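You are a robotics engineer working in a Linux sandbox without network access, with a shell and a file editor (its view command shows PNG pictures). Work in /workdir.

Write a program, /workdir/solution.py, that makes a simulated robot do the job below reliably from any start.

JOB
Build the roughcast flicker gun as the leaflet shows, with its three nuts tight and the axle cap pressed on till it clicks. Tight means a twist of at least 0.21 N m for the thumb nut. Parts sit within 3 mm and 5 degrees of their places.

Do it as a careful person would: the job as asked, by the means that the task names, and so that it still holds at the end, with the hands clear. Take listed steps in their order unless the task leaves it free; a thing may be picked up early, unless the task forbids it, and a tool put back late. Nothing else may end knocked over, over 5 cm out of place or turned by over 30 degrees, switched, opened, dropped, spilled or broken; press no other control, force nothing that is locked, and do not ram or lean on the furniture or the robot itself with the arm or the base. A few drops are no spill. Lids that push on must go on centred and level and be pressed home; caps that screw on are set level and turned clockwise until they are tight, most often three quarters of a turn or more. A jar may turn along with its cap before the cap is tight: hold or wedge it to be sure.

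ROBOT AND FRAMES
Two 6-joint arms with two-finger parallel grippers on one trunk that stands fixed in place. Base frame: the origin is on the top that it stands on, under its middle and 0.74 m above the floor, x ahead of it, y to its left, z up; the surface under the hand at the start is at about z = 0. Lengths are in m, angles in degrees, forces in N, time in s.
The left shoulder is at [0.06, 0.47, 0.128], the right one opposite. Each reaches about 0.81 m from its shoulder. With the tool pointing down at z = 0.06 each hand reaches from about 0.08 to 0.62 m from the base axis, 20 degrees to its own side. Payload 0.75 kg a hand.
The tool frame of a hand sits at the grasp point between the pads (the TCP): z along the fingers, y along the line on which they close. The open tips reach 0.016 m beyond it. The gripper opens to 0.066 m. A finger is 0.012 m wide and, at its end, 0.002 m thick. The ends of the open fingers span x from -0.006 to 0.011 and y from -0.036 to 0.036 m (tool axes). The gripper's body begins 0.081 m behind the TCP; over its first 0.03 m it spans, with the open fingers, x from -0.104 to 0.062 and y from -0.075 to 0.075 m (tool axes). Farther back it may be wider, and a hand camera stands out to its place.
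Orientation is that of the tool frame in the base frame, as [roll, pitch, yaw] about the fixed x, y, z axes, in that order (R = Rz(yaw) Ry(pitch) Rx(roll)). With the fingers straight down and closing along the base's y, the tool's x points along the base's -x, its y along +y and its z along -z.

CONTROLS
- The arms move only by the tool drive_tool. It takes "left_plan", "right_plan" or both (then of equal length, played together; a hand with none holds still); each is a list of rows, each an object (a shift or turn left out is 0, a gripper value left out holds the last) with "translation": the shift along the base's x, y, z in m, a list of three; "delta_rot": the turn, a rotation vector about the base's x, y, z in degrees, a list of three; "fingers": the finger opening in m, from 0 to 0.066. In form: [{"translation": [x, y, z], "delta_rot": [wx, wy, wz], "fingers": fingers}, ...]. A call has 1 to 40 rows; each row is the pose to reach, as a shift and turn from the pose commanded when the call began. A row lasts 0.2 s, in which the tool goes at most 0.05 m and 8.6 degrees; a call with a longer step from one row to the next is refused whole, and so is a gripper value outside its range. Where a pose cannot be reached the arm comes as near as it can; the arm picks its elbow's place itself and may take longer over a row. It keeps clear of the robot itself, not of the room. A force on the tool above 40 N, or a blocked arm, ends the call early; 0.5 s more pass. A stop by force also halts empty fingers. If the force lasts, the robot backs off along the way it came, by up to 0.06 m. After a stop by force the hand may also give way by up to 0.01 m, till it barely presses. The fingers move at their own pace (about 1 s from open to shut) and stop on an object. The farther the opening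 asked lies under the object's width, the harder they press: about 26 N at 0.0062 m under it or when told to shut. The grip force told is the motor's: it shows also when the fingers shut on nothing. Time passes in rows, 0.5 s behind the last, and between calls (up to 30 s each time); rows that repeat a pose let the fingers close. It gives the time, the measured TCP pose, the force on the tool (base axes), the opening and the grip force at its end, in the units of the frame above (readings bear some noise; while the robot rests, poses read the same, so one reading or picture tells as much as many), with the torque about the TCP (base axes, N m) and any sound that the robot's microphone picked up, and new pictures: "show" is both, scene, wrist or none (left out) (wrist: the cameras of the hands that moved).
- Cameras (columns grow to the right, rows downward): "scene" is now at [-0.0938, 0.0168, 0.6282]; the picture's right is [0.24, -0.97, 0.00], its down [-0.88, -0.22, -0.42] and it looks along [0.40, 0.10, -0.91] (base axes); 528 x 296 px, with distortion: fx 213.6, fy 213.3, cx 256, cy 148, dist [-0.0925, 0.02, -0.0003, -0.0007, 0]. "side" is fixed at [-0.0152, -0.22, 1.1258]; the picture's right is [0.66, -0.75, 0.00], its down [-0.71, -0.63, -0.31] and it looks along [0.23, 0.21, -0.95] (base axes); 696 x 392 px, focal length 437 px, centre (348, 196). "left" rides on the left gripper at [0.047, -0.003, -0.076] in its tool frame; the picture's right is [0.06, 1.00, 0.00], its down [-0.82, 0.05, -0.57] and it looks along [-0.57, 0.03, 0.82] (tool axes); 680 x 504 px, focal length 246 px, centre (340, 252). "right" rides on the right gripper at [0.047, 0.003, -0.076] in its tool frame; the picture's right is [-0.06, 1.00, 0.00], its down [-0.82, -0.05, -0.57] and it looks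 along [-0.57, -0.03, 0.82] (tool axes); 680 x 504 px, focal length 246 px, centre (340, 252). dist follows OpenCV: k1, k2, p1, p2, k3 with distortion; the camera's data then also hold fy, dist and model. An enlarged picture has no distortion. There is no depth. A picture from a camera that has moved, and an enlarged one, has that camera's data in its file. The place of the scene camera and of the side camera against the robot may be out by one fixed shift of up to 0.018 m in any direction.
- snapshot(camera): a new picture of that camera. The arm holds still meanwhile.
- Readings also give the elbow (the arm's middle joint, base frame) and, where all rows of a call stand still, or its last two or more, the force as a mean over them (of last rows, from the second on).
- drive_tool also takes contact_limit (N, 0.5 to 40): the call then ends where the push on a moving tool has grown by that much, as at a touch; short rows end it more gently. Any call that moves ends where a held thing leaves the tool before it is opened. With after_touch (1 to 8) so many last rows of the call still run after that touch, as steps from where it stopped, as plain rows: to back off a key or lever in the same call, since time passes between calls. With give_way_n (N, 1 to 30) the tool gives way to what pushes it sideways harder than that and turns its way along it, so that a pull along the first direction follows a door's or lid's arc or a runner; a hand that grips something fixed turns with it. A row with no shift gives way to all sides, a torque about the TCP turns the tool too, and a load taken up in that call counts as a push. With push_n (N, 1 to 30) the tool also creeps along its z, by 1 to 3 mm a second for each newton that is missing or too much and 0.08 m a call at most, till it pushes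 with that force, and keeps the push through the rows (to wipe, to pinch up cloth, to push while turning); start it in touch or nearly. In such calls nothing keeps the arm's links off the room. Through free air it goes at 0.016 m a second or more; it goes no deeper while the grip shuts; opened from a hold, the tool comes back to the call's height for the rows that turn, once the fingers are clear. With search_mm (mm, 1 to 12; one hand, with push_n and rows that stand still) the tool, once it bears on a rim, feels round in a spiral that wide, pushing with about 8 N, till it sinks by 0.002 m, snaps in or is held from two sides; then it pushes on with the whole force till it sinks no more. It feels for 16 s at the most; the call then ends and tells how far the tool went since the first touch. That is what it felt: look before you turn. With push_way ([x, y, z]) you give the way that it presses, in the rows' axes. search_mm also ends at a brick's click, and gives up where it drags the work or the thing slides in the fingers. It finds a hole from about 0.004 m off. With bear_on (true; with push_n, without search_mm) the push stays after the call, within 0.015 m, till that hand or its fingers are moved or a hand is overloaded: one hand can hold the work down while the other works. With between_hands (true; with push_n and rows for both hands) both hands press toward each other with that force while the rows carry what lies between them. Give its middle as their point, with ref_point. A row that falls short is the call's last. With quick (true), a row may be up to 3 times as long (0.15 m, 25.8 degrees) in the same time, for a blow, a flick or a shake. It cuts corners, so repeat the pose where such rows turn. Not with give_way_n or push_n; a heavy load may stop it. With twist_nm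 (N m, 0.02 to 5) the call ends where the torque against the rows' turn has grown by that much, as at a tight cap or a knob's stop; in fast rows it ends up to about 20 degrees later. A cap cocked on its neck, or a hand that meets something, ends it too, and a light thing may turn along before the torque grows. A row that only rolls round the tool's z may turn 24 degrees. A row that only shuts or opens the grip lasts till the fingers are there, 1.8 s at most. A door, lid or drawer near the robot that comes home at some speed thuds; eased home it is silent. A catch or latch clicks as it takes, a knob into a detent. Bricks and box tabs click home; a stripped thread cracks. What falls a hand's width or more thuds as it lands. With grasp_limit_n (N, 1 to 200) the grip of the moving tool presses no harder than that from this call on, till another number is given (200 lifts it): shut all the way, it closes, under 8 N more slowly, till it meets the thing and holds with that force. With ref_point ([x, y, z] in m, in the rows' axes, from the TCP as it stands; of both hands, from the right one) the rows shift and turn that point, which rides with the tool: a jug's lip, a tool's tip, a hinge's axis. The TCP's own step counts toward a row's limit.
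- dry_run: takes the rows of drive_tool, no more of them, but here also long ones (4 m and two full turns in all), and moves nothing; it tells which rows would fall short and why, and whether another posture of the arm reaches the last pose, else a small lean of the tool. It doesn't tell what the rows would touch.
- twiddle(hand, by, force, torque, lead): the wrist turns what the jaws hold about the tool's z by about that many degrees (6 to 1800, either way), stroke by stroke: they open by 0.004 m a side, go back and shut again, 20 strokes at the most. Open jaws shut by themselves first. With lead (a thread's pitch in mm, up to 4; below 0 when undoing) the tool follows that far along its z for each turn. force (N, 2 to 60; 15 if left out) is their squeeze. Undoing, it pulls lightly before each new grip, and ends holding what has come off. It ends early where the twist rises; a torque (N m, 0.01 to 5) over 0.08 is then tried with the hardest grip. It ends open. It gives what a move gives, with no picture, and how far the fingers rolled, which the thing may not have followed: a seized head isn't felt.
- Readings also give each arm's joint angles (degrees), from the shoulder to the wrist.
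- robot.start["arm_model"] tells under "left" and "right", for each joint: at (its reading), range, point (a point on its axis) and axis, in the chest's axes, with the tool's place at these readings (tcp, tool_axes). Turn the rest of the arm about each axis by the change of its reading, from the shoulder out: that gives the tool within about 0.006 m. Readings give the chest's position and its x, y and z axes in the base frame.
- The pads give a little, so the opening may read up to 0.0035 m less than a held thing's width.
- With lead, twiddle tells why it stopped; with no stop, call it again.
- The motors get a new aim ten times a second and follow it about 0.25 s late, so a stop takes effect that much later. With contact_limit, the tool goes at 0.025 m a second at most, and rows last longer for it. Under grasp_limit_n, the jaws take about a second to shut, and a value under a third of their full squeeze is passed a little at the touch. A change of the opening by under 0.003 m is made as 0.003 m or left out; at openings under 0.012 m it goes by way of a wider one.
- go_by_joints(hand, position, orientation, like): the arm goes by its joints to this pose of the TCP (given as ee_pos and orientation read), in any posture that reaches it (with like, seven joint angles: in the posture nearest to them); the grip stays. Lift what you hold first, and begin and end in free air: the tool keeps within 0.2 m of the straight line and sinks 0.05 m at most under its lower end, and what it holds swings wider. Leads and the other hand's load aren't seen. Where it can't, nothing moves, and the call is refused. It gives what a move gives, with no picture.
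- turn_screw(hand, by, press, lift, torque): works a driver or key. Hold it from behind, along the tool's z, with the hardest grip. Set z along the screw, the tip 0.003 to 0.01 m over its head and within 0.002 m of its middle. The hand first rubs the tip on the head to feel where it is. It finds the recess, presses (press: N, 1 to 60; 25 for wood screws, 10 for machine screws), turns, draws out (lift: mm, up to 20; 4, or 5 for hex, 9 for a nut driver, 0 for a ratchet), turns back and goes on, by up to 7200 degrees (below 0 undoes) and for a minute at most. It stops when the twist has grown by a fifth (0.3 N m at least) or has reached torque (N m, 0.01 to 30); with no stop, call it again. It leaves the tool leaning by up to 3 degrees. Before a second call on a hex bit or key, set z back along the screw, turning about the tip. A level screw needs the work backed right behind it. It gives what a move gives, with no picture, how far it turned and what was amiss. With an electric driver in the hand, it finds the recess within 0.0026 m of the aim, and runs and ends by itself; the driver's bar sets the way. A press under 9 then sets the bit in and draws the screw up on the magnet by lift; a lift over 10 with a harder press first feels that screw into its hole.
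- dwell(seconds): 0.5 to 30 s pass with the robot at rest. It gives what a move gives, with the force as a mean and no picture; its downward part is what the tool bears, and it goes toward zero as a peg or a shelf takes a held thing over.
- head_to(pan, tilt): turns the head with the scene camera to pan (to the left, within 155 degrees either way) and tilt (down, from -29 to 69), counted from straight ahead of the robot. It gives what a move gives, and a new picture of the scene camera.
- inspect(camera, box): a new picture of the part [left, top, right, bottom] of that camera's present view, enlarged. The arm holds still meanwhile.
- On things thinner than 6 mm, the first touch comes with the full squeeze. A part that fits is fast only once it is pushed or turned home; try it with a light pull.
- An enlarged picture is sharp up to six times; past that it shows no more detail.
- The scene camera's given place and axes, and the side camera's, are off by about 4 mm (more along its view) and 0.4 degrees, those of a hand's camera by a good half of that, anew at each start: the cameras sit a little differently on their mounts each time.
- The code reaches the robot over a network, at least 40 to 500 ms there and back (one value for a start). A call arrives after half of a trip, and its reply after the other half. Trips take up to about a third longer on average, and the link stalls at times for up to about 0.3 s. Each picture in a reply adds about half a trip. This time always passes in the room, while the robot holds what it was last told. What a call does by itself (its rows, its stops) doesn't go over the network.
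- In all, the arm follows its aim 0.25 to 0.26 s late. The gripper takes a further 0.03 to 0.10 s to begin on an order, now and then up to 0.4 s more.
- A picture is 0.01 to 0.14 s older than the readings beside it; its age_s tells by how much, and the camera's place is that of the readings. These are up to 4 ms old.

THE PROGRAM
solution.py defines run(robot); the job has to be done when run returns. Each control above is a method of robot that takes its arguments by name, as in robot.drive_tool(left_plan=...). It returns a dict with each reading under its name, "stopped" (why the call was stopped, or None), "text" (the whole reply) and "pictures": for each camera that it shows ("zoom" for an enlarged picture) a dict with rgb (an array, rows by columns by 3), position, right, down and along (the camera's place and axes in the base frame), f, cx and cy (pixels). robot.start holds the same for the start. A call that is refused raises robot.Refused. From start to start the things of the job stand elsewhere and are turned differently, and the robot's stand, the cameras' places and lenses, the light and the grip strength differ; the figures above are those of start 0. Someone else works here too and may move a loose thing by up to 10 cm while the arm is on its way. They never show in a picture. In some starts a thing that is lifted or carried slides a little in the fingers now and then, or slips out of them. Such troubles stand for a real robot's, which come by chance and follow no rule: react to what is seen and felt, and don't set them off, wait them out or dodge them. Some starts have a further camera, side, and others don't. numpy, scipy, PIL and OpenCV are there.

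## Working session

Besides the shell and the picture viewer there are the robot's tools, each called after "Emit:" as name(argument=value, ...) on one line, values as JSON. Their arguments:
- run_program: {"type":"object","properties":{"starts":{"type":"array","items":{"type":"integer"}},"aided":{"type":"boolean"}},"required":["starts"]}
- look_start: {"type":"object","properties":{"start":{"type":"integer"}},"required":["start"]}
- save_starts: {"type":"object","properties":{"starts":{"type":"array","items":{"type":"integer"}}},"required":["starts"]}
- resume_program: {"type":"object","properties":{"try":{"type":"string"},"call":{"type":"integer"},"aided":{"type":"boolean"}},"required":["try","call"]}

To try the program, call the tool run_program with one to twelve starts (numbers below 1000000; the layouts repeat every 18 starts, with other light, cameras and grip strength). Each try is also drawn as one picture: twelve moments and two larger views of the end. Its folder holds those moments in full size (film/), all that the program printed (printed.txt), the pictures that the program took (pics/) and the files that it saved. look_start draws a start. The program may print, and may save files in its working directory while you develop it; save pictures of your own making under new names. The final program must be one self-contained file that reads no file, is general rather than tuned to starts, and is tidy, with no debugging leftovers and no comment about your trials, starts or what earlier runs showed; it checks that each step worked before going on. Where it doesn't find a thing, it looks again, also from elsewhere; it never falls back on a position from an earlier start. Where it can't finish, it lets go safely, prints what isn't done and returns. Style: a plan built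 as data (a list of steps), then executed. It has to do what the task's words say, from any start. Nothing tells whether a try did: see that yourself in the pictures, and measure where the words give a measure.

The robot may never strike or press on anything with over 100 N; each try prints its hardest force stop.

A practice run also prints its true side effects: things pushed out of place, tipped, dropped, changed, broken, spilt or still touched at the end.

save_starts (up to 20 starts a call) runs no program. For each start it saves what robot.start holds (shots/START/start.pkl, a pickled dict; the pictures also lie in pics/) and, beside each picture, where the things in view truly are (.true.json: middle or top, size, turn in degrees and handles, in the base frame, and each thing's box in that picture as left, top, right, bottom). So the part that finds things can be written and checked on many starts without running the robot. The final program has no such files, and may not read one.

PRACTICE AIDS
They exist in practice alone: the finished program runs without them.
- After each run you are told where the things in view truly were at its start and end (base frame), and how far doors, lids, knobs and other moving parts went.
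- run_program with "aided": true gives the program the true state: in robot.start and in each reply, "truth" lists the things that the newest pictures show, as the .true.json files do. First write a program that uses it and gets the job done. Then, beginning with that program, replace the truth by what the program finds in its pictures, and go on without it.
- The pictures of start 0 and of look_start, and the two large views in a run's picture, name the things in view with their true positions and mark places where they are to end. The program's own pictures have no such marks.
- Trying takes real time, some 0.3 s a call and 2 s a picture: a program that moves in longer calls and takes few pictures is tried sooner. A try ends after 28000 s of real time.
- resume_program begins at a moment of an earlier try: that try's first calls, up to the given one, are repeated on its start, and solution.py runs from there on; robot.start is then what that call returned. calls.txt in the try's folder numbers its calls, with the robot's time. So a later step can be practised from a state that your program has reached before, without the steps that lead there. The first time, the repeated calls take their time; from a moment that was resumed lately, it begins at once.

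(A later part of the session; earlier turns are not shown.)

Emit:
run_program(starts=[2,5,9,0], aided=true)

```text
start 2: the program ran to its end; ended at 3 s after 2 calls; force stops 0; side effects: none; picture: runs/008_start2/film.png
truly, at the start (base frame, m): flicker gun frame middle [0.342, 0.035, 0.085], turned -88.0 degrees; square shaft middle [0.315, 0.46, 0.092], turned -90.0 degrees; spring comb wheel middle [0.318, 0.218, 0.009], turned -99.0 degrees; nylon spacer middle [0.101, -0.015, 0.006], turned 160.0 degrees; spring comb wheel middle [0.184, 0.29, 0.009], turned -104.0 degrees; nylon spacer middle [0.072, -0.26, 0.006], turned 67.0 degrees; spring comb wheel middle [0.244, -0.142, 0.009], turned -93.0 degrees; nylon spacer middle [0.47, -0.435, 0.006], turned -68.0 degrees; spring comb wheel middle [0.268, -0.323, 0.009], turned -88.0 degrees; flicker bar middle [0.38, 0.46, 0.07], turned -90.0 degrees; wooden carrying handle middle [0.427, 0.54, 0.056], turned -144.0 degrees; curved hood middle [0.423, -0.281, 0.056], turned -84.0 degrees; upper side plate middle [0.558, 0.365, 0.013], turned -105.0 degrees; crank middle [0.481, 0.072, 0.025], turned -83.0 degrees; thumb nut middle [0.112, 0.144, 0.007], turned 163.0 degrees; thumb nut middle [0.12, 0.085, 0.007], turned 92.0 degrees
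truly, at the end (base frame, m): flicker gun frame middle [0.342, 0.035, 0.085], turned -88.0 degrees; square shaft middle [0.315, 0.46, 0.092], turned -90.0 degrees; spring comb wheel middle [0.318, 0.218, 0.009], turned -99.0 degrees; nylon spacer middle [0.101, -0.015, 0.006], turned 160.0 degrees; spring comb wheel middle [0.184, 0.29, 0.009], turned -104.0 degrees; nylon spacer middle [0.072, -0.26, 0.006], turned 67.0 degrees; spring comb wheel middle [0.244, -0.142, 0.009], turned -93.0 degrees; nylon spacer middle [0.47, -0.435, 0.006], turned -68.0 degrees; spring comb wheel middle [0.268, -0.323, 0.009], turned -88.0 degrees; flicker bar middle [0.38, 0.46, 0.07], turned -90.0 degrees; wooden carrying handle middle [0.427, 0.54, 0.056], turned -144.0 degrees; curved hood middle [0.423, -0.281, 0.056], turned -84.0 degrees; upper side plate middle [0.558, 0.365, 0.013], turned -105.0 degrees; crank middle [0.481, 0.072, 0.025], turned -83.0 degrees; thumb nut middle [0.112, 0.144, 0.007], turned 163.0 degrees; thumb nut middle [0.12, 0.085, 0.007], turned 92.0 degrees
wall start 1798117279.4661152
/workdir/runs/008_start2 True 2
  r = _umath_linalg.det(a, signature=signature)
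Traceback (most recent call last):
  File "solution.py", line 707, in run
    try: go(r)
         ~~^^^
  File "solution.py", line 715, in go
    a.reset(a.flaws.solve(shift(z=25)@a.tool))
    ~~~~~~~^^^^^^^^^^^^^^^^^^^^^^^^^^^^^^^^^^^
  File "solution.py", line 551, in reset
    orientation=Rotation.from_matrix(self.aim[:3, :3]).as_euler('xyz', degrees=True).tolist())
                ~~~~~~~~~~~~~~~~~~~~^^^^^^^^^^^^^^^^^^
  File "scipy/spatial/transform/_rotation.pyx", line 1159, in scipy.spatial.transform._rotation.Rotation.from_matrix
numpy.linalg.LinAlgError: SVD did not converge
wall 0.6595826148986816 cpu 0.581674743 calls 2

start 5: the program ran to its end; ended at 95 s after 68 calls; force stops 0; side effects: none; picture: runs/008_start5/film.png
truly, at the start (base frame, m): flicker gun frame middle [0.357, 0.043, 0.085], turned -85.0 degrees; square shaft middle [0.315, 0.46, 0.092], turned -90.0 degrees; spring comb wheel middle [0.226, 0.229, 0.009], turned -88.0 degrees; nylon spacer middle [0.342, -0.471, 0.006], turned -41.0 degrees; spring comb wheel middle [0.097, 0.266, 0.009], turned -1.0 degrees; nylon spacer middle [0.08, -0.261, 0.006], turned -97.0 degrees; spring comb wheel middle [0.238, -0.145, 0.009], turned -99.0 degrees; nylon spacer middle [0.424, -0.358, 0.006], turned 70.0 degrees; spring comb wheel middle [0.264, -0.286, 0.009], turned -91.0 degrees; flicker bar middle [0.38, 0.46, 0.07], turned -90.0 degrees; wooden carrying handle middle [0.301, 0.353, 0.056], turned -158.0 degrees; curved hood middle [0.412, -0.161, 0.056], turned -89.0 degrees; upper side plate middle [0.428, 0.277, 0.013], turned -90.0 degrees; crank middle [0.498, 0.023, 0.025], turned -88.0 degrees; thumb nut middle [0.137, 0.169, 0.007], turned -35.0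 degrees; thumb nut middle [0.194, 0.05, 0.007], turned -61.0 degrees
truly, at the end (base frame, m): flicker gun frame middle [0.357, 0.043, 0.085], turned -85.0 degrees; square shaft middle [0.315, 0.46, 0.092], turned -90.0 degrees; spring comb wheel middle [0.226, 0.229, 0.009], turned -88.0 degrees; nylon spacer middle [0.342, -0.471, 0.006], turned -41.0 degrees; spring comb wheel middle [0.097, 0.266, 0.009], turned -1.0 degrees; nylon spacer middle [0.08, -0.261, 0.006], turned -97.0 degrees; spring comb wheel middle [0.238, -0.145, 0.009], turned -99.0 degrees; nylon spacer middle [0.424, -0.358, 0.006], turned 70.0 degrees; spring comb wheel middle [0.264, -0.286, 0.009], turned -91.0 degrees; flicker bar middle [0.38, 0.46, 0.07], turned -90.0 degrees; wooden carrying handle middle [0.301, 0.353, 0.056], turned -158.0 degrees; curved hood middle [0.412, -0.161, 0.056], turned -89.0 degrees; upper side plate middle [0.428, 0.277, 0.013], turned -90.0 degrees; crank middle [0.498, 0.023, 0.025], turned -88.0 degrees; thumb nut middle [0.137, 0.169, 0.007], turned -35.0 degrees; thumb nut middle [0.194, 0.05, 0.007], turned -61.0 degrees
.08 -0.03  0.29 -0.06]
left [-66.37  -2.01  91.52  -0.    90.92  50.  ] err [ 0.03  0.06 -0.33  0.15 -0.03 -0.04] trim [-0.01 -0.5  -0.85 -0.03  0.31 -0.03]
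left [-54.61  22.87  56.22   0.   101.28 -90.  ] err [-0.08  0.31 -0.08  0.3   0.29 -0.23] trim [ 0.05 -0.72 -0.79 -0.03  0.1   0.13]
left [ -55.95   18.03   63.72    0.     98.64 -155.  ] err [ 0.24  0.05  0.32  0.03 -0.22  0.18] trim [-0.11 -0.76 -1.02 -0.03  0.26  0.  ]
left [ -50.37   10.94   79.16  -19.07   66.76 -139.2 ] err [-0.13  0.18 -0.36  0.22  0.34 -0.  ] trim [-0.03 -0.89 -0.76 -0.18  0.02  0.  ]
left [-58.24   9.26  64.01  -0.    77.17   0.  ] err [-0.02 -0.04 -0.09 -0.08  0.39 -0.21] trim [-0.01 -0.86 -0.7  -0.13 -0.25  0.15]
left [-60.76   7.27  80.3    8.38  80.39 -34.23] err [ 0.04 -0.18  0.2  -0.11 -0.28 -0.04] trim [-0.04 -0.73 -0.85 -0.06 -0.05  0.18]
left [-56.31  14.87  68.41  -0.    97.12 100.  ] err [-0.04  0.03 -0.05 -0.24 -0.03  0.22] trim [-0.02 -0.75 -0.81  0.12 -0.03  0.02]
left [-51.95 -12.75 103.98  -0.    89.22 160.  ] err [-0.03 -0.29 -0.26  0.03  0.01  0.02] trim [ 0.01 -0.55 -0.63  0.12 -0.04  0.01]
right [ 11.34 -20.64 111.54   8.88  71.59 -26.83] err [-0.12  0.26  0.17 -0.22  0.2   0.01] trim [ 0.25 -0.61 -0.46  0.01 -0.14  0.07]
right [48.37  0.27 88.81  0.   91.34  0.  ] err [ 0.25 -0.06  0.35 -0.1  -0.11  0.02] trim [ 0.07 -0.57 -0.7   0.08 -0.06  0.06]
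right [ 66.37  -2.01  91.52   0.    90.92 -50.  ] err [-0.04  0.12 -0.24 -0.18  0.1   0.12] trim [ 0.1  -0.65 -0.53  0.08 -0.13 -0.03]
right [ 54.61  22.87  56.22  -0.   101.28  90.  ] err [-0.17  0.18  0.35 -0.01 -0.11 -0.37] trim [ 0.22 -0.78 -0.78  0.08 -0.06  0.23]
right [ 55.95  18.03  63.72  -0.    98.64 155.  ] err [ 0.15  0.27 -0.23 -0.17 -0.07 -0.22] trim [ 0.12 -0.97 -0.62  0.08 -0.01  0.38]
right [ 50.37  10.94  79.16  19.07  66.76 139.2 ] err [ 0.11 -0.04 -0.06 -0.29  0.07  0.51] trim [ 0.04 -0.94 -0.57  0.28 -0.06  0.03]
right [58.24  9.26 64.01  0.   77.17 -0.  ] err [-0.07 -0.18  0.54  0.27  0.    0.  ] trim [ 0.09 -0.81 -0.95  0.09 -0.06  0.02]
right [60.76  7.27 80.3  -8.38 80.39 34.23] err [-0.02 -0.14 -0.24  0.01  0.06 -0.18] trim [ 0.11 -0.71 -0.79  0.08 -0.1   0.15]
right [  56.31   14.87   68.41    0.     97.12 -100.  ] err [ 0.02 -0.03  0.22  0.13 -0.16  0.14] trim [ 0.09 -0.69 -0.94 -0.01  0.02  0.05]
right [  51.95  -12.75  103.98    0.     89.22 -160.  ] err [-0.07 -0.48 -0.27  0.14 -0.17  0.08] trim [ 0.14 -0.35 -0.75 -0.01  0.14 -0.01]
wall 37.215986251831055 cpu 2.646461669 calls 68

start 9: the program ran to its end; ended at 108 s after 69 calls; force stops 0; side effects: none; picture: runs/008_start9/film.png
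truly, at the start (base frame, m): flicker gun frame middle [0.345, 0.144, 0.085], turned -85.0 degrees; square shaft middle [0.315, 0.56, 0.092], turned -90.0 degrees; spring comb wheel middle [0.258, 0.332, 0.009], turned -92.0 degrees; nylon spacer middle [0.433, -0.265, 0.006], turned -2.0 degrees; spring comb wheel middle [0.258, 0.465, 0.009], turned -93.0 degrees; nylon spacer middle [0.605, -0.253, 0.006], turned 57.0 degrees; spring comb wheel middle [0.149, 0.064, 0.009], turned -94.0 degrees; nylon spacer middle [0.172, -0.121, 0.006], turned -101.0 degrees; spring comb wheel middle [0.164, -0.289, 0.009], turned 73.0 degrees; flicker bar middle [0.38, 0.56, 0.07], turned -90.0 degrees; wooden carrying handle middle [0.285, 0.635, 0.056], turned -37.0 degrees; curved hood middle [0.429, -0.13, 0.056], turned -90.0 degrees; upper side plate middle [0.431, 0.408, 0.013], turned -90.0 degrees; crank middle [0.489, 0.045, 0.025], turned -83.0 degrees; thumb nut middle [0.117, 0.261, 0.007], turned -132.0 degrees; thumb nut middle [0.262, -0.08, 0.007], turned -136.0 degrees
truly, at the end (base frame, m): flicker gun frame middle [0.345, 0.144, 0.085], turned -85.0 degrees; square shaft middle [0.315, 0.56, 0.092], turned -90.0 degrees; spring comb wheel middle [0.258, 0.332, 0.009], turned -92.0 degrees; nylon spacer middle [0.433, -0.265, 0.006], turned -2.0 degrees; spring comb wheel middle [0.258, 0.465, 0.009], turned -93.0 degrees; nylon spacer middle [0.605, -0.253, 0.006], turned 57.0 degrees; spring comb wheel middle [0.149, 0.064, 0.009], turned -94.0 degrees; nylon spacer middle [0.172, -0.121, 0.006], turned -101.0 degrees; spring comb wheel middle [0.164, -0.289, 0.009], turned 73.0 degrees; flicker bar middle [0.38, 0.56, 0.07], turned -90.0 degrees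; wooden carrying handle middle [0.285, 0.635, 0.056], turned -37.0 degrees; curved hood middle [0.429, -0.13, 0.056], turned -90.0 degrees; upper side plate middle [0.431, 0.408, 0.013], turned -90.0 degrees; crank middle [0.489, 0.045, 0.025], turned -83.0 degrees; thumb nut middle [0.117, 0.261, 0.007], turned -132.0 degrees; thumb nut middle [0.262, -0.08, 0.007], turned -136.0 degrees
.73 -0.07 -0.02  0.39]
left [-66.37  -2.01  91.52  -0.    90.92  50.  ] err [ 0.15 -0.11 -0.1   0.08 -0.16  0.08] trim [ 0.27 -0.54 -0.66 -0.07  0.09  0.34]
left [-54.61  22.87  56.22   0.   101.28 -90.  ] err [ 0.43  0.54 -0.15  0.21  0.23  0.46] trim [-0.03 -0.92 -0.56 -0.07 -0.07  0.01]
left [ -55.95   18.03   63.72    0.     98.64 -155.  ] err [-0.01  0.14 -0.1   0.03  0.11  0.04] trim [-0.02 -1.02 -0.49 -0.07 -0.14 -0.01]
left [ -50.37   10.94   79.16  -19.07   66.76 -139.2 ] err [ 0.11 -0.    0.18 -0.11 -0.04  0.01] trim [-0.09 -1.02 -0.61  0.01 -0.12 -0.02]
left [-58.24   9.26  64.01  -0.    77.17   0.  ] err [-0.13 -0.02 -0.37  0.09  0.45  0.  ] trim [ 0.   -1.   -0.36 -0.06 -0.43 -0.02]
left [-60.76   7.27  80.3    8.38  80.39 -34.23] err [-0.07 -0.3   0.53  0.04 -0.52 -0.1 ] trim [ 0.05 -0.8  -0.73 -0.09 -0.07  0.05]
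left [-56.31  14.87  68.41  -0.    97.12 100.  ] err [-0.01  0.1  -0.11  0.07  0.01 -0.01] trim [ 0.05 -0.87 -0.65 -0.13 -0.07  0.06]
left [-51.95 -12.75 103.98  -0.    89.22 160.  ] err [-0.   -0.52 -0.01 -0.15 -0.07 -0.15] trim [ 0.06 -0.5  -0.64 -0.13 -0.02  0.16]
right [ 11.34 -20.64 111.54   8.88  71.59 -26.83] err [ 0.26  0.01  0.04 -0.65  0.26  0.18] trim [-0.11 -0.9  -0.13  0.31 -0.09 -0.49]
right [48.37  0.27 88.81  0.   91.34  0.  ] err [-0.09 -0.09  0.36 -0.01  0.11 -0.72] trim [-0.05 -0.84 -0.39  0.32 -0.17  0.02]
right [ 66.37  -2.01  91.52   0.    90.92 -50.  ] err [ 0.16  0.11 -0.39 -0.22 -0.1   0.42] trim [-0.16 -0.92 -0.11  0.32 -0.1  -0.28]
right [ 54.61  22.87  56.22  -0.   101.28  90.  ] err [-0.33  0.51 -0.46 -0.01  0.66 -0.42] trim [ 0.07 -1.28  0.21  0.32 -0.56  0.02]
right [ 55.95  18.03  63.72  -0.    98.64 155.  ] err [ 0.12  0.18  0.11  0.01 -0.46 -0.02] trim [-0.02 -1.4   0.13  0.32 -0.24  0.03]
right [ 50.37  10.94  79.16  19.07  66.76 139.2 ] err [ 0.01 -0.16  0.2   0.01  0.16  0.27] trim [-0.03 -1.29 -0.01  0.31 -0.35 -0.16]
right [58.24  9.26 64.01  0.   77.17 -0.  ] err [-0.02 -0.23  0.46 -0.01 -0.17  0.2 ] trim [-0.02 -1.13 -0.33  0.32 -0.23 -0.3 ]
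right [60.76  7.27 80.3  -8.38 80.39 34.23] err [ 0.11  0.07 -0.26  0.09  0.17 -0.14] trim [-0.09 -1.18 -0.15  0.26 -0.36 -0.2 ]
right [  56.31   14.87   68.41    0.     97.12 -100.  ] err [-0.09 -0.04  0.14  0.34 -0.13 -0.24] trim [-0.03 -1.15 -0.25  0.02 -0.27 -0.04]
right [  51.95  -12.75  103.98    0.     89.22 -160.  ] err [ 0.35 -0.67 -0.02  0.15  0.08  0.3 ] trim [-0.28 -0.68 -0.23  0.02 -0.32 -0.25]
wall 40.111759662628174 cpu 2.796853694 calls 69

start 0: the program ran to its end; ended at 116 s after 64 calls; force stops 0; side effects: none; picture: runs/008_start0/film.png
truly, at the start (base frame, m): flicker gun frame middle [0.3, 0.055, 0.085], turned -80.0 degrees; square shaft middle [0.265, 0.46, 0.092], turned -90.0 degrees; spring comb wheel middle [0.014, 0.123, 0.009], turned -3.0 degrees; nylon spacer middle [0.026, -0.197, 0.006], turned 177.0 degrees; spring comb wheel middle [0.18, 0.32, 0.009], turned -14.0 degrees; nylon spacer middle [0.353, -0.371, 0.006], turned 126.0 degrees; spring comb wheel middle [0.115, -0.074, 0.009], turned 174.0 degrees; nylon spacer middle [0.609, -0.384, 0.006], turned 81.0 degrees; spring comb wheel middle [0.219, -0.25, 0.009], turned -98.0 degrees; flicker bar middle [0.33, 0.46, 0.07], turned -90.0 degrees; wooden carrying handle middle [0.378, 0.436, 0.07], turned 104.0 degrees; curved hood middle [0.379, -0.23, 0.056], turned -90.0 degrees; upper side plate middle [0.38, 0.294, 0.013], turned -94.0 degrees; crank middle [0.439, 0.008, 0.025], turned -86.0 degrees; thumb nut middle [0.146, 0.095, 0.007], turned 65.0 degrees; thumb nut middle [0.236, -0.146, 0.007], turned -145.0 degrees
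truly, at the end (base frame, m): flicker gun frame middle [0.3, 0.055, 0.085], turned -80.0 degrees; square shaft middle [0.265, 0.46, 0.092], turned -90.0 degrees; spring comb wheel middle [0.014, 0.123, 0.009], turned -3.0 degrees; nylon spacer middle [0.026, -0.197, 0.006], turned 177.0 degrees; spring comb wheel middle [0.18, 0.32, 0.009], turned -14.0 degrees; nylon spacer middle [0.353, -0.371, 0.006], turned 126.0 degrees; spring comb wheel middle [0.115, -0.074, 0.009], turned 174.0 degrees; nylon spacer middle [0.609, -0.384, 0.006], turned 81.0 degrees; spring comb wheel middle [0.219, -0.25, 0.009], turned -98.0 degrees; flicker bar middle [0.33, 0.46, 0.07], turned -90.0 degrees; wooden carrying handle middle [0.378, 0.436, 0.07], turned 104.0 degrees; curved hood middle [0.379, -0.23, 0.056], turned -90.0 degrees; upper side plate middle [0.38, 0.294, 0.013], turned -94.0 degrees; crank middle [0.439, 0.008, 0.025], turned -86.0 degrees; thumb nut middle [0.146, 0.095, 0.007], turned 65.0 degrees; thumb nut middle [0.236, -0.146, 0.007], turned -145.0 degrees
.53 -0.05 -0.03 -0.13]
left [-66.37  -2.01  91.52  -0.    90.92  50.  ] err [ 0.05  0.07 -0.1   0.04  0.02 -0.12] trim [-0.05 -0.73 -0.46 -0.05 -0.04 -0.05]
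left [-54.61  22.87  56.22   0.   101.28 -90.  ] err [-0.03  0.46 -0.24  0.1   0.3   0.19] trim [-0.03 -1.06 -0.3  -0.05 -0.25 -0.18]
left [ -55.95   18.03   63.72    0.     98.64 -155.  ] err [-0.02  0.16  0.19  0.12 -0.25 -0.15] trim [-0.02 -1.17 -0.43 -0.05 -0.08 -0.07]
left [ -50.37   10.94   79.16  -19.07   66.76 -139.2 ] err [-0.17 -0.32  0.5   0.28 -0.22 -0.48] trim [ 0.1  -0.95 -0.78 -0.25  0.08  0.26]
left [-58.24   9.26  64.01  -0.    77.17   0.  ] err [ 0.21 -0.22  0.45 -0.19 -0.07  0.19] trim [-0.05 -0.79 -1.09 -0.12  0.12  0.13]
left [-60.76   7.27  80.3    8.38  80.39 -34.23] err [-0.   -0.07 -0.41 -0.09  0.1   0.18] trim [-0.05 -0.75 -0.81 -0.05  0.05  0.  ]
left [-56.31  14.87  68.41  -0.    97.12 100.  ] err [-0.08 -0.14  0.27 -0.23 -0.09  0.18] trim [ 0.01 -0.65 -1.    0.11  0.11 -0.12]
left [-51.95 -12.75 103.98  -0.    89.22 160.  ] err [ 0.02 -0.15 -0.38 -0.13  0.14 -0.23] trim [-0.   -0.55 -0.73  0.11  0.01  0.04]
right [ 11.34 -20.64 111.54   8.88  71.59 -26.83] err [ 0.03  0.09  0.51 -0.05 -0.23 -0.11] trim [-0.28 -0.58 -0.59  0.19  0.01 -0.25]
right [48.37  0.27 88.81  0.   91.34  0.  ] err [-0.22  0.11 -0.1   0.1   0.27 -0.25] trim [-0.12 -0.66 -0.52  0.12 -0.18 -0.08]
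right [ 66.37  -2.01  91.52   0.    90.92 -50.  ] err [-0.23  0.14 -0.15 -0.1  -0.08 -0.06] trim [ 0.04 -0.76 -0.41  0.12 -0.13 -0.03]
right [ 54.61  22.87  56.22  -0.   101.28  90.  ] err [ 0.18  0.19  0.3  -0.3  -0.17  0.04] trim [-0.09 -0.89 -0.62  0.12 -0.01 -0.06]
right [ 55.95  18.03  63.72  -0.    98.64 155.  ] err [-0.21 -0.07  0.49 -0.22 -0.59 -0.28] trim [ 0.05 -0.84 -0.97  0.12  0.4   0.14]
right [ 50.37  10.94  79.16  19.07  66.76 139.2 ] err [ 0.15  0.31 -0.55 -0.21  0.67  0.38] trim [-0.05 -1.06 -0.59  0.26 -0.07 -0.13]
right [58.24  9.26 64.01  0.   77.17 -0.  ] err [-0.16 -0.2   0.45  0.32  0.02 -0.26] trim [ 0.07 -0.91 -0.9   0.04 -0.08  0.06]
right [60.76  7.27 80.3  -8.38 80.39 34.23] err [-0.08 -0.12 -0.26 -0.04  0.22 -0.04] trim [ 0.12 -0.83 -0.72  0.07 -0.24  0.08]
right [  56.31   14.87   68.41    0.     97.12 -100.  ] err [ 0.2  -0.09  0.25 -0.02 -0.46 -0.09] trim [-0.02 -0.76 -0.9   0.09  0.08  0.15]
right [  51.95  -12.75  103.98    0.     89.22 -160.  ] err [ 0.15 -0.3  -0.32  0.18 -0.22  0.4 ] trim [-0.12 -0.56 -0.68  0.09  0.24 -0.13]
wall 41.483840465545654 cpu 2.135684376 calls 64
```

```bash
ls /workdir/runs
```

```text
002_start2
003_start2
004_start2
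005_start2
006_start2
007_start2
008_start0
008_start2
008_start5
008_start9
```

```bash
cd /workdir; ls; ls src dev runs; wc -l src/*.py; cat src/a_geometry.py src/b_parts.py
```

```text
dev
pics
runs
shots
solution.py
src
start0
dev:
base0.py
build.py
dims.py
logger.py
look.py
meas.py
mont.py
ortho.py
reg004.pkl
reg5.py
views2.pkl

runs:
002_start2
003_start2
004_start2
005_start2
006_start2
007_start2
008_start0
008_start2
008_start5
008_start9

src:
a_geometry.py
b_parts.py
c_vision.py
d_arm.py
e_rig.py
  187 src/a_geometry.py
   56 src/b_parts.py
  175 src/c_vision.py
  191 src/d_arm.py
   75 src/e_rig.py
  684 total
"""Builds the roughcast flicker gun. Lengths are in mm and angles in degrees; poses are 4x4 matrices."""
import itertools
from collections import namedtuple

import cv2
import numpy as np
from numpy.linalg import inv, norm
from scipy.optimize import least_squares
from scipy.spatial import ConvexHull, cKDTree
from scipy.spatial.transform import Rotation

cv2.setNumThreads(1)


class Trouble(Exception):
    """A step did not come out as it should."""


# ---------------------------------------------------------------- geometry

def shift(x=0.0, y=0.0, z=0.0):
    T = np.eye(4)
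    T[:3, 3] = x, y, z
    return T


def turn(axis, angle):
    i, j = {'x': (1, 2), 'y': (2, 0), 'z': (0, 1)}[axis]
    T = np.eye(4)
    T[i, i] = T[j, j] = np.cos(np.radians(angle))
    T[j, i] = np.sin(np.radians(angle))
    T[i, j] = -T[j, i]
    return T


def twist(v):
    """The pose for a shift v[:3] and a rotation vector v[3:]."""
    T = shift(*v[:3])
    T[:3, :3] = cv2.Rodrigues(np.radians(np.array(v[3:], float)))[0]
    return T


def untwist(T):
    return np.r_[T[:3, 3], Rotation.from_matrix(T[:3, :3]).as_rotvec(degrees=True)]


def apply(T, points):
    return np.asarray(points, float) @ T[:3, :3].T + T[:3, 3]


def upright(x, y, z=0.0, yaw=0.0):
    return shift(x, y, z) @ turn('z', yaw)


def yaw_of(T):
    return np.degrees(np.arctan2(T[1, 0] - T[0, 1], T[0, 0] + T[1, 1]))


def tilt_of(T):
    return np.degrees(np.arccos(np.clip(T[2, 2], -1, 1)))


def wrap(angle, period=360):
    return (angle + period / 2) % period - period / 2


def unit(v):
    return v / np.maximum(norm(v, axis=-1, keepdims=True), 1e-9)


def polar(radius, angle):
    a = np.radians(angle)
    return np.stack([radius * np.cos(a), radius * np.sin(a)], -1)


def level(points, z):
    points = np.asarray(points, float)
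    return np.c_[points, np.full(len(points), z)]


def circle(radius, z, at=(0, 0), n=32):
    return level(polar(radius, np.arange(n) * 360 / n) + at, z)


def square(width, z):
    ring = circle(1, 0)[:, :2]
    return level(ring / abs(ring).max(1, keepdims=True) * width / 2, z)


def lathe(profile, at=(0, 0), n=32):
    return [circle(r, z, at, n) for r, z in profile]


def tube(outer, inner, z0, z1, at=(0, 0), n=32):
    return lathe([(inner, z0), (outer, z0), (outer, z1), (inner, z1)], at, n)


def slab(outline, z0, z1):
    middle = np.tile(np.mean(outline, 0), (len(outline), 1))
    return [level(middle, z0), level(outline, z0), level(outline, z1), level(middle, z1)]


def box(x0, x1, y0, y1, z0, z1):
    return slab([(x0, y0), (x1, y0), (x1, y1), (x0, y1)], z0, z1)


def strip(path, thickness, z0, z1):
    """An upright wall along a path."""
    path = np.asarray(path, float)
    side = unit(np.gradient(path, axis=0))[:, ::-1] * (thickness / 2, -thickness / 2)
    middle, outline = np.r_[path, path[::-1]], np.r_[path + side, (path - side)[::-1]]
    return [level(middle, z0), level(outline, z0), level(outline, z1), level(middle, z1)]


class Shape:
    """A body made of lofts (closed rows of rings). Only the first `drawn` lofts give edges to look for."""

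    def __init__(self, lofts, drawn=None):
        quads, ends, sides = [], [], []
        for k, rings in enumerate(lofts):
            a = np.array(rings, float)
            b, d = np.roll(a, -1, 1), np.roll(a, -1, 0)
            q = np.stack([a, b, np.roll(b, -1, 0), d], 2)
            n = unit(np.cross(q[:, :, 2] - q[:, :, 0], q[:, :, 3] - q[:, :, 1]))
            quads.append(q.reshape(-1, 4, 3))
            if drawn is None or k < drawn:
                for axis, other in ((0, b), (1, d)):
                    ends.append(np.stack([a, other], 2).reshape(-1, 2, 3))
                    sides.append(np.stack([n, np.roll(n, 1, axis)], 2).reshape(-1, 2, 3))
        quads, ends, sides = map(np.concatenate, (quads, ends, sides))
        area = np.cross(quads[:, 2] - quads[:, 0], quads[:, 3] - quads[:, 1])
        real = norm(area, axis=1) > 1e-6
        self.quads, self.normals = quads[real], unit(area[real])
        bend = (sides[:, 0] * sides[:, 1]).sum(1)
        real = (norm(ends[:, 1] - ends[:, 0], axis=1) > 1e-3) & (norm(sides, axis=2).min(1) > 0.5) & (bend < 0.99999)
        self.ends, self.sides, self.sharp = ends[real], sides[real], bend[real] < 0.8
        corners = self.quads.reshape(-1, 3)
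        self.low, self.high = corners.min(0), corners.max(0)
        self.middle = (self.low + self.high) / 2
        self.radius = norm(corners - self.middle, axis=1).max()
        self.hull = corners[ConvexHull(corners).vertices]
        self._skin = None

    def skin(self, gap=3.0):
        """Points spread over the surface, and a tree of them."""
        if self._skin is None:
            points = []
            for a, b, c, d in self.quads:
                u = np.linspace(0, 1, 2 + int(max(norm(b - a), norm(c - d)) / gap * 1.5))[:, None, None]
                v = np.linspace(0, 1, 2 + int(max(norm(d - a), norm(c - b)) / gap * 1.5))[None, :, None]
                points.append(((a + (b - a) * u) * (1 - v) + (d + (c - d) * u) * v).reshape(-1, 3))
            points = np.concatenate(points)
            points = points[np.unique(np.round(points / gap), axis=0, return_index=True)[1]]
            self._skin = points, cKDTree(points)
        return self._skin

    def hides(self, eye, points, slack=0.6):
        """Which points lie behind the body, seen from the eye (both in the body's frame)."""
        rays = points - eye
        reach = norm(rays, axis=1)
        rays = rays / reach[:, None]
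        along = rays @ (self.middle - eye)
        near = (norm(self.middle - eye) ** 2 - along ** 2 < self.radius ** 2) & (along - self.radius < reach)
        hidden = np.zeros(len(points), bool)
        if near.any():
            q = self.quads - eye
            depth = (q[:, 0] * self.normals).sum(1)
            front = depth < 0
            q, d = q[front], rays[near].astype(np.float32)
            hit = (d * (reach[near, None] - slack).astype(np.float32)) @ (self.normals[front] / depth[front, None]).T.astype(np.float32) > 1
            for k in range(4):
                hit &= d @ unit(np.cross(q[:, k], q[:, (k + 1) % 4])).T.astype(np.float32) <= 0
            hidden[near] = hit.any(1)
        return hidden

    def contour(self, eye, spacing):
        """Points and directions along the edges and outlines that face the eye (in the body's frame)."""
        facing = ((eye - self.ends[:, :1]) * self.sides).sum(2) > 0
        ends = self.ends[(facing.any(1) & self.sharp) | (facing[:, 0] != facing[:, 1])]
        span = ends[:, 1] - ends[:, 0]
        seen = norm(np.cross(span, unit(ends.mean(1) - eye)), axis=1) + 1e-9
        total = np.cumsum(seen)
        s = np.arange(spacing / 2, total[-1], spacing)
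        k = np.searchsorted(total, s)
        points = ends[k, 1] - span[k] * ((total[k] - s) / seen[k])[:, None]
        keep = ~self.hides(eye, points)
        return points[keep], unit(span[k][keep])
# ---------------------------------------------------------------- the kit and the hand

ROD_A, ROD_B, ROD_C, PIN_D = (-85.2, 75.0), (19.0, 71.1), (80.1, -73.6), (59.0, 12.1)
BASE_TOP, PIN_TOP, ROD_TOP, SHAFT_TOP, AXLE_TOP = 4.0, 115.2, 137.2, 160.0, 169.0
OUTLINE = np.concatenate([polar(r, np.arange(a, b + 1, 15)) + at for at, r, a, b in (
    (ROD_A, 19.9, 90, 195), ((0, 0), 76, 210, 255), (ROD_C, 13.8, 270, 360),
    ((81.8, 30), 12.1, 0, 60), (ROD_B, 13.8, 60, 90))])
HOOD_WALL = np.r_[polar(66.1, np.linspace(75, 270, 27)), [(40, -66.1), (80, -66.1)]]


def rod(at, radius, top, tip, taper):
    return lathe([(0, BASE_TOP), (radius, BASE_TOP), (radius, top - taper), (tip, top), (0, top)], at, 16)


def keyed_hub(radius, height):
    return [square(14.8, 0), circle(radius, 0), circle(radius, height), square(14.8, height)]


def tines(phase):
    return [strip(polar(np.linspace(16, 50, 6), a + phase + np.array([0, 0.6, 2.7, 6, 9.5, 14.1])), 1.4, 0, 8)
            for a in range(0, 360, 20)]


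def taper(*sections):
    """A loft through rectangles (x0, x1, y0, y1, z), z rising."""
    rings = [level([(x0, y0), (x1, y0), (x1, y1), (x0, y1)], z) for x0, x1, y0, y1, z in sections]
    return [np.tile(rings[0].mean(0), (4, 1))] + rings + [np.tile(rings[-1].mean(0), (4, 1))]


RODS = [rod((0, 0), 4, AXLE_TOP, 2.55, 2.2), rod(PIN_D, 3, PIN_TOP, 1.58, 4.6)] + [
    rod(at, 4, ROD_TOP, 3.05, 1.8) for at in (ROD_A, ROD_B, ROD_C)]
SHAPES = {
    'frame': Shape([slab(OUTLINE, 0, BASE_TOP)] + RODS),
    'shaft': Shape([[circle(4.6, 0), circle(13, 0), circle(13, 3), square(13.6, 3), square(13.6, 155.8),
                     circle(4.6, 155.8)]]),
    'wheel': Shape([keyed_hub(16, 18)] + tines(9), drawn=1),
    'spacer': Shape([tube(15, 10.3, 0, 12, n=24)]),
    'handle': Shape([lathe([(4.55, 0), (12, 0), (14.7, 28), (15.6, 56.3), (14.7, 84.6), (12, 112.6), (4.55, 112.6)],
                           n=24)]),
    'bar': Shape([tube(6.8, 3.4, 0, 111, n=24)]),
    'hood': Shape([strip(HOOD_WALL, 1.8, 0, 113)] + [tube(7.5, 4.7, 0, 113, at, 16) for at in (ROD_B, ROD_C)]),
    'plate': Shape([slab(OUTLINE, 0, 4), tube(18, 10.7, 4, 26, n=24)] + [
        lathe([(4.8, 0), (5.3, 0), (5.3, 4.01), (4.8, 4.02)], at, 16) for at in (ROD_A, ROD_B, ROD_C)]),
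    'nut': Shape([[circle(r, z, n=12) for r, z in ((4.45, 0), (14, 0), (14, 14), (4.45, 14))]]),
    'crank': Shape([keyed_hub(14.8, 14), box(13, 73, -7.5, 7.5, 0, 6),
                    lathe([(0, 6), (6, 6), (6, 12), (10.8, 17), (10.8, 47), (8.5, 50), (0, 50)], (66, 0), 20)]),
    'cap': Shape([lathe([(0, 0), (9.5, 0), (9.5, 12), (0, 13.5)], n=24)]),
}

FINGER = (-28, 33, 7, 28, -55), (-22.5, 19.5, 5.9, 23, -40), (-1.6, 8.1, 0, 2, 16)
FINGER_FOOT = -24, 24, -4, 30, -81, -55
FINGERS = (Shape([taper(*FINGER), box(*FINGER_FOOT)], drawn=1),
           Shape([taper(*[(x0, x1, -y1, -y0, z) for x0, x1, y0, y1, z in FINGER]),
                  box(*FINGER_FOOT[:2], -FINGER_FOOT[3], -FINGER_FOOT[2], *FINGER_FOOT[4:])], drawn=1))
PALM = Shape([box(-24, 24, -75, 75, -112, -81), box(24, 62, -12, 12, -95, -76), box(-32, 32, -36, 36, -215, -112),
              taper((-75, -24, -30, 30, -140), (-112, -24, -30, 30, -112), (-104, -85, -30, 30, -83))])
```

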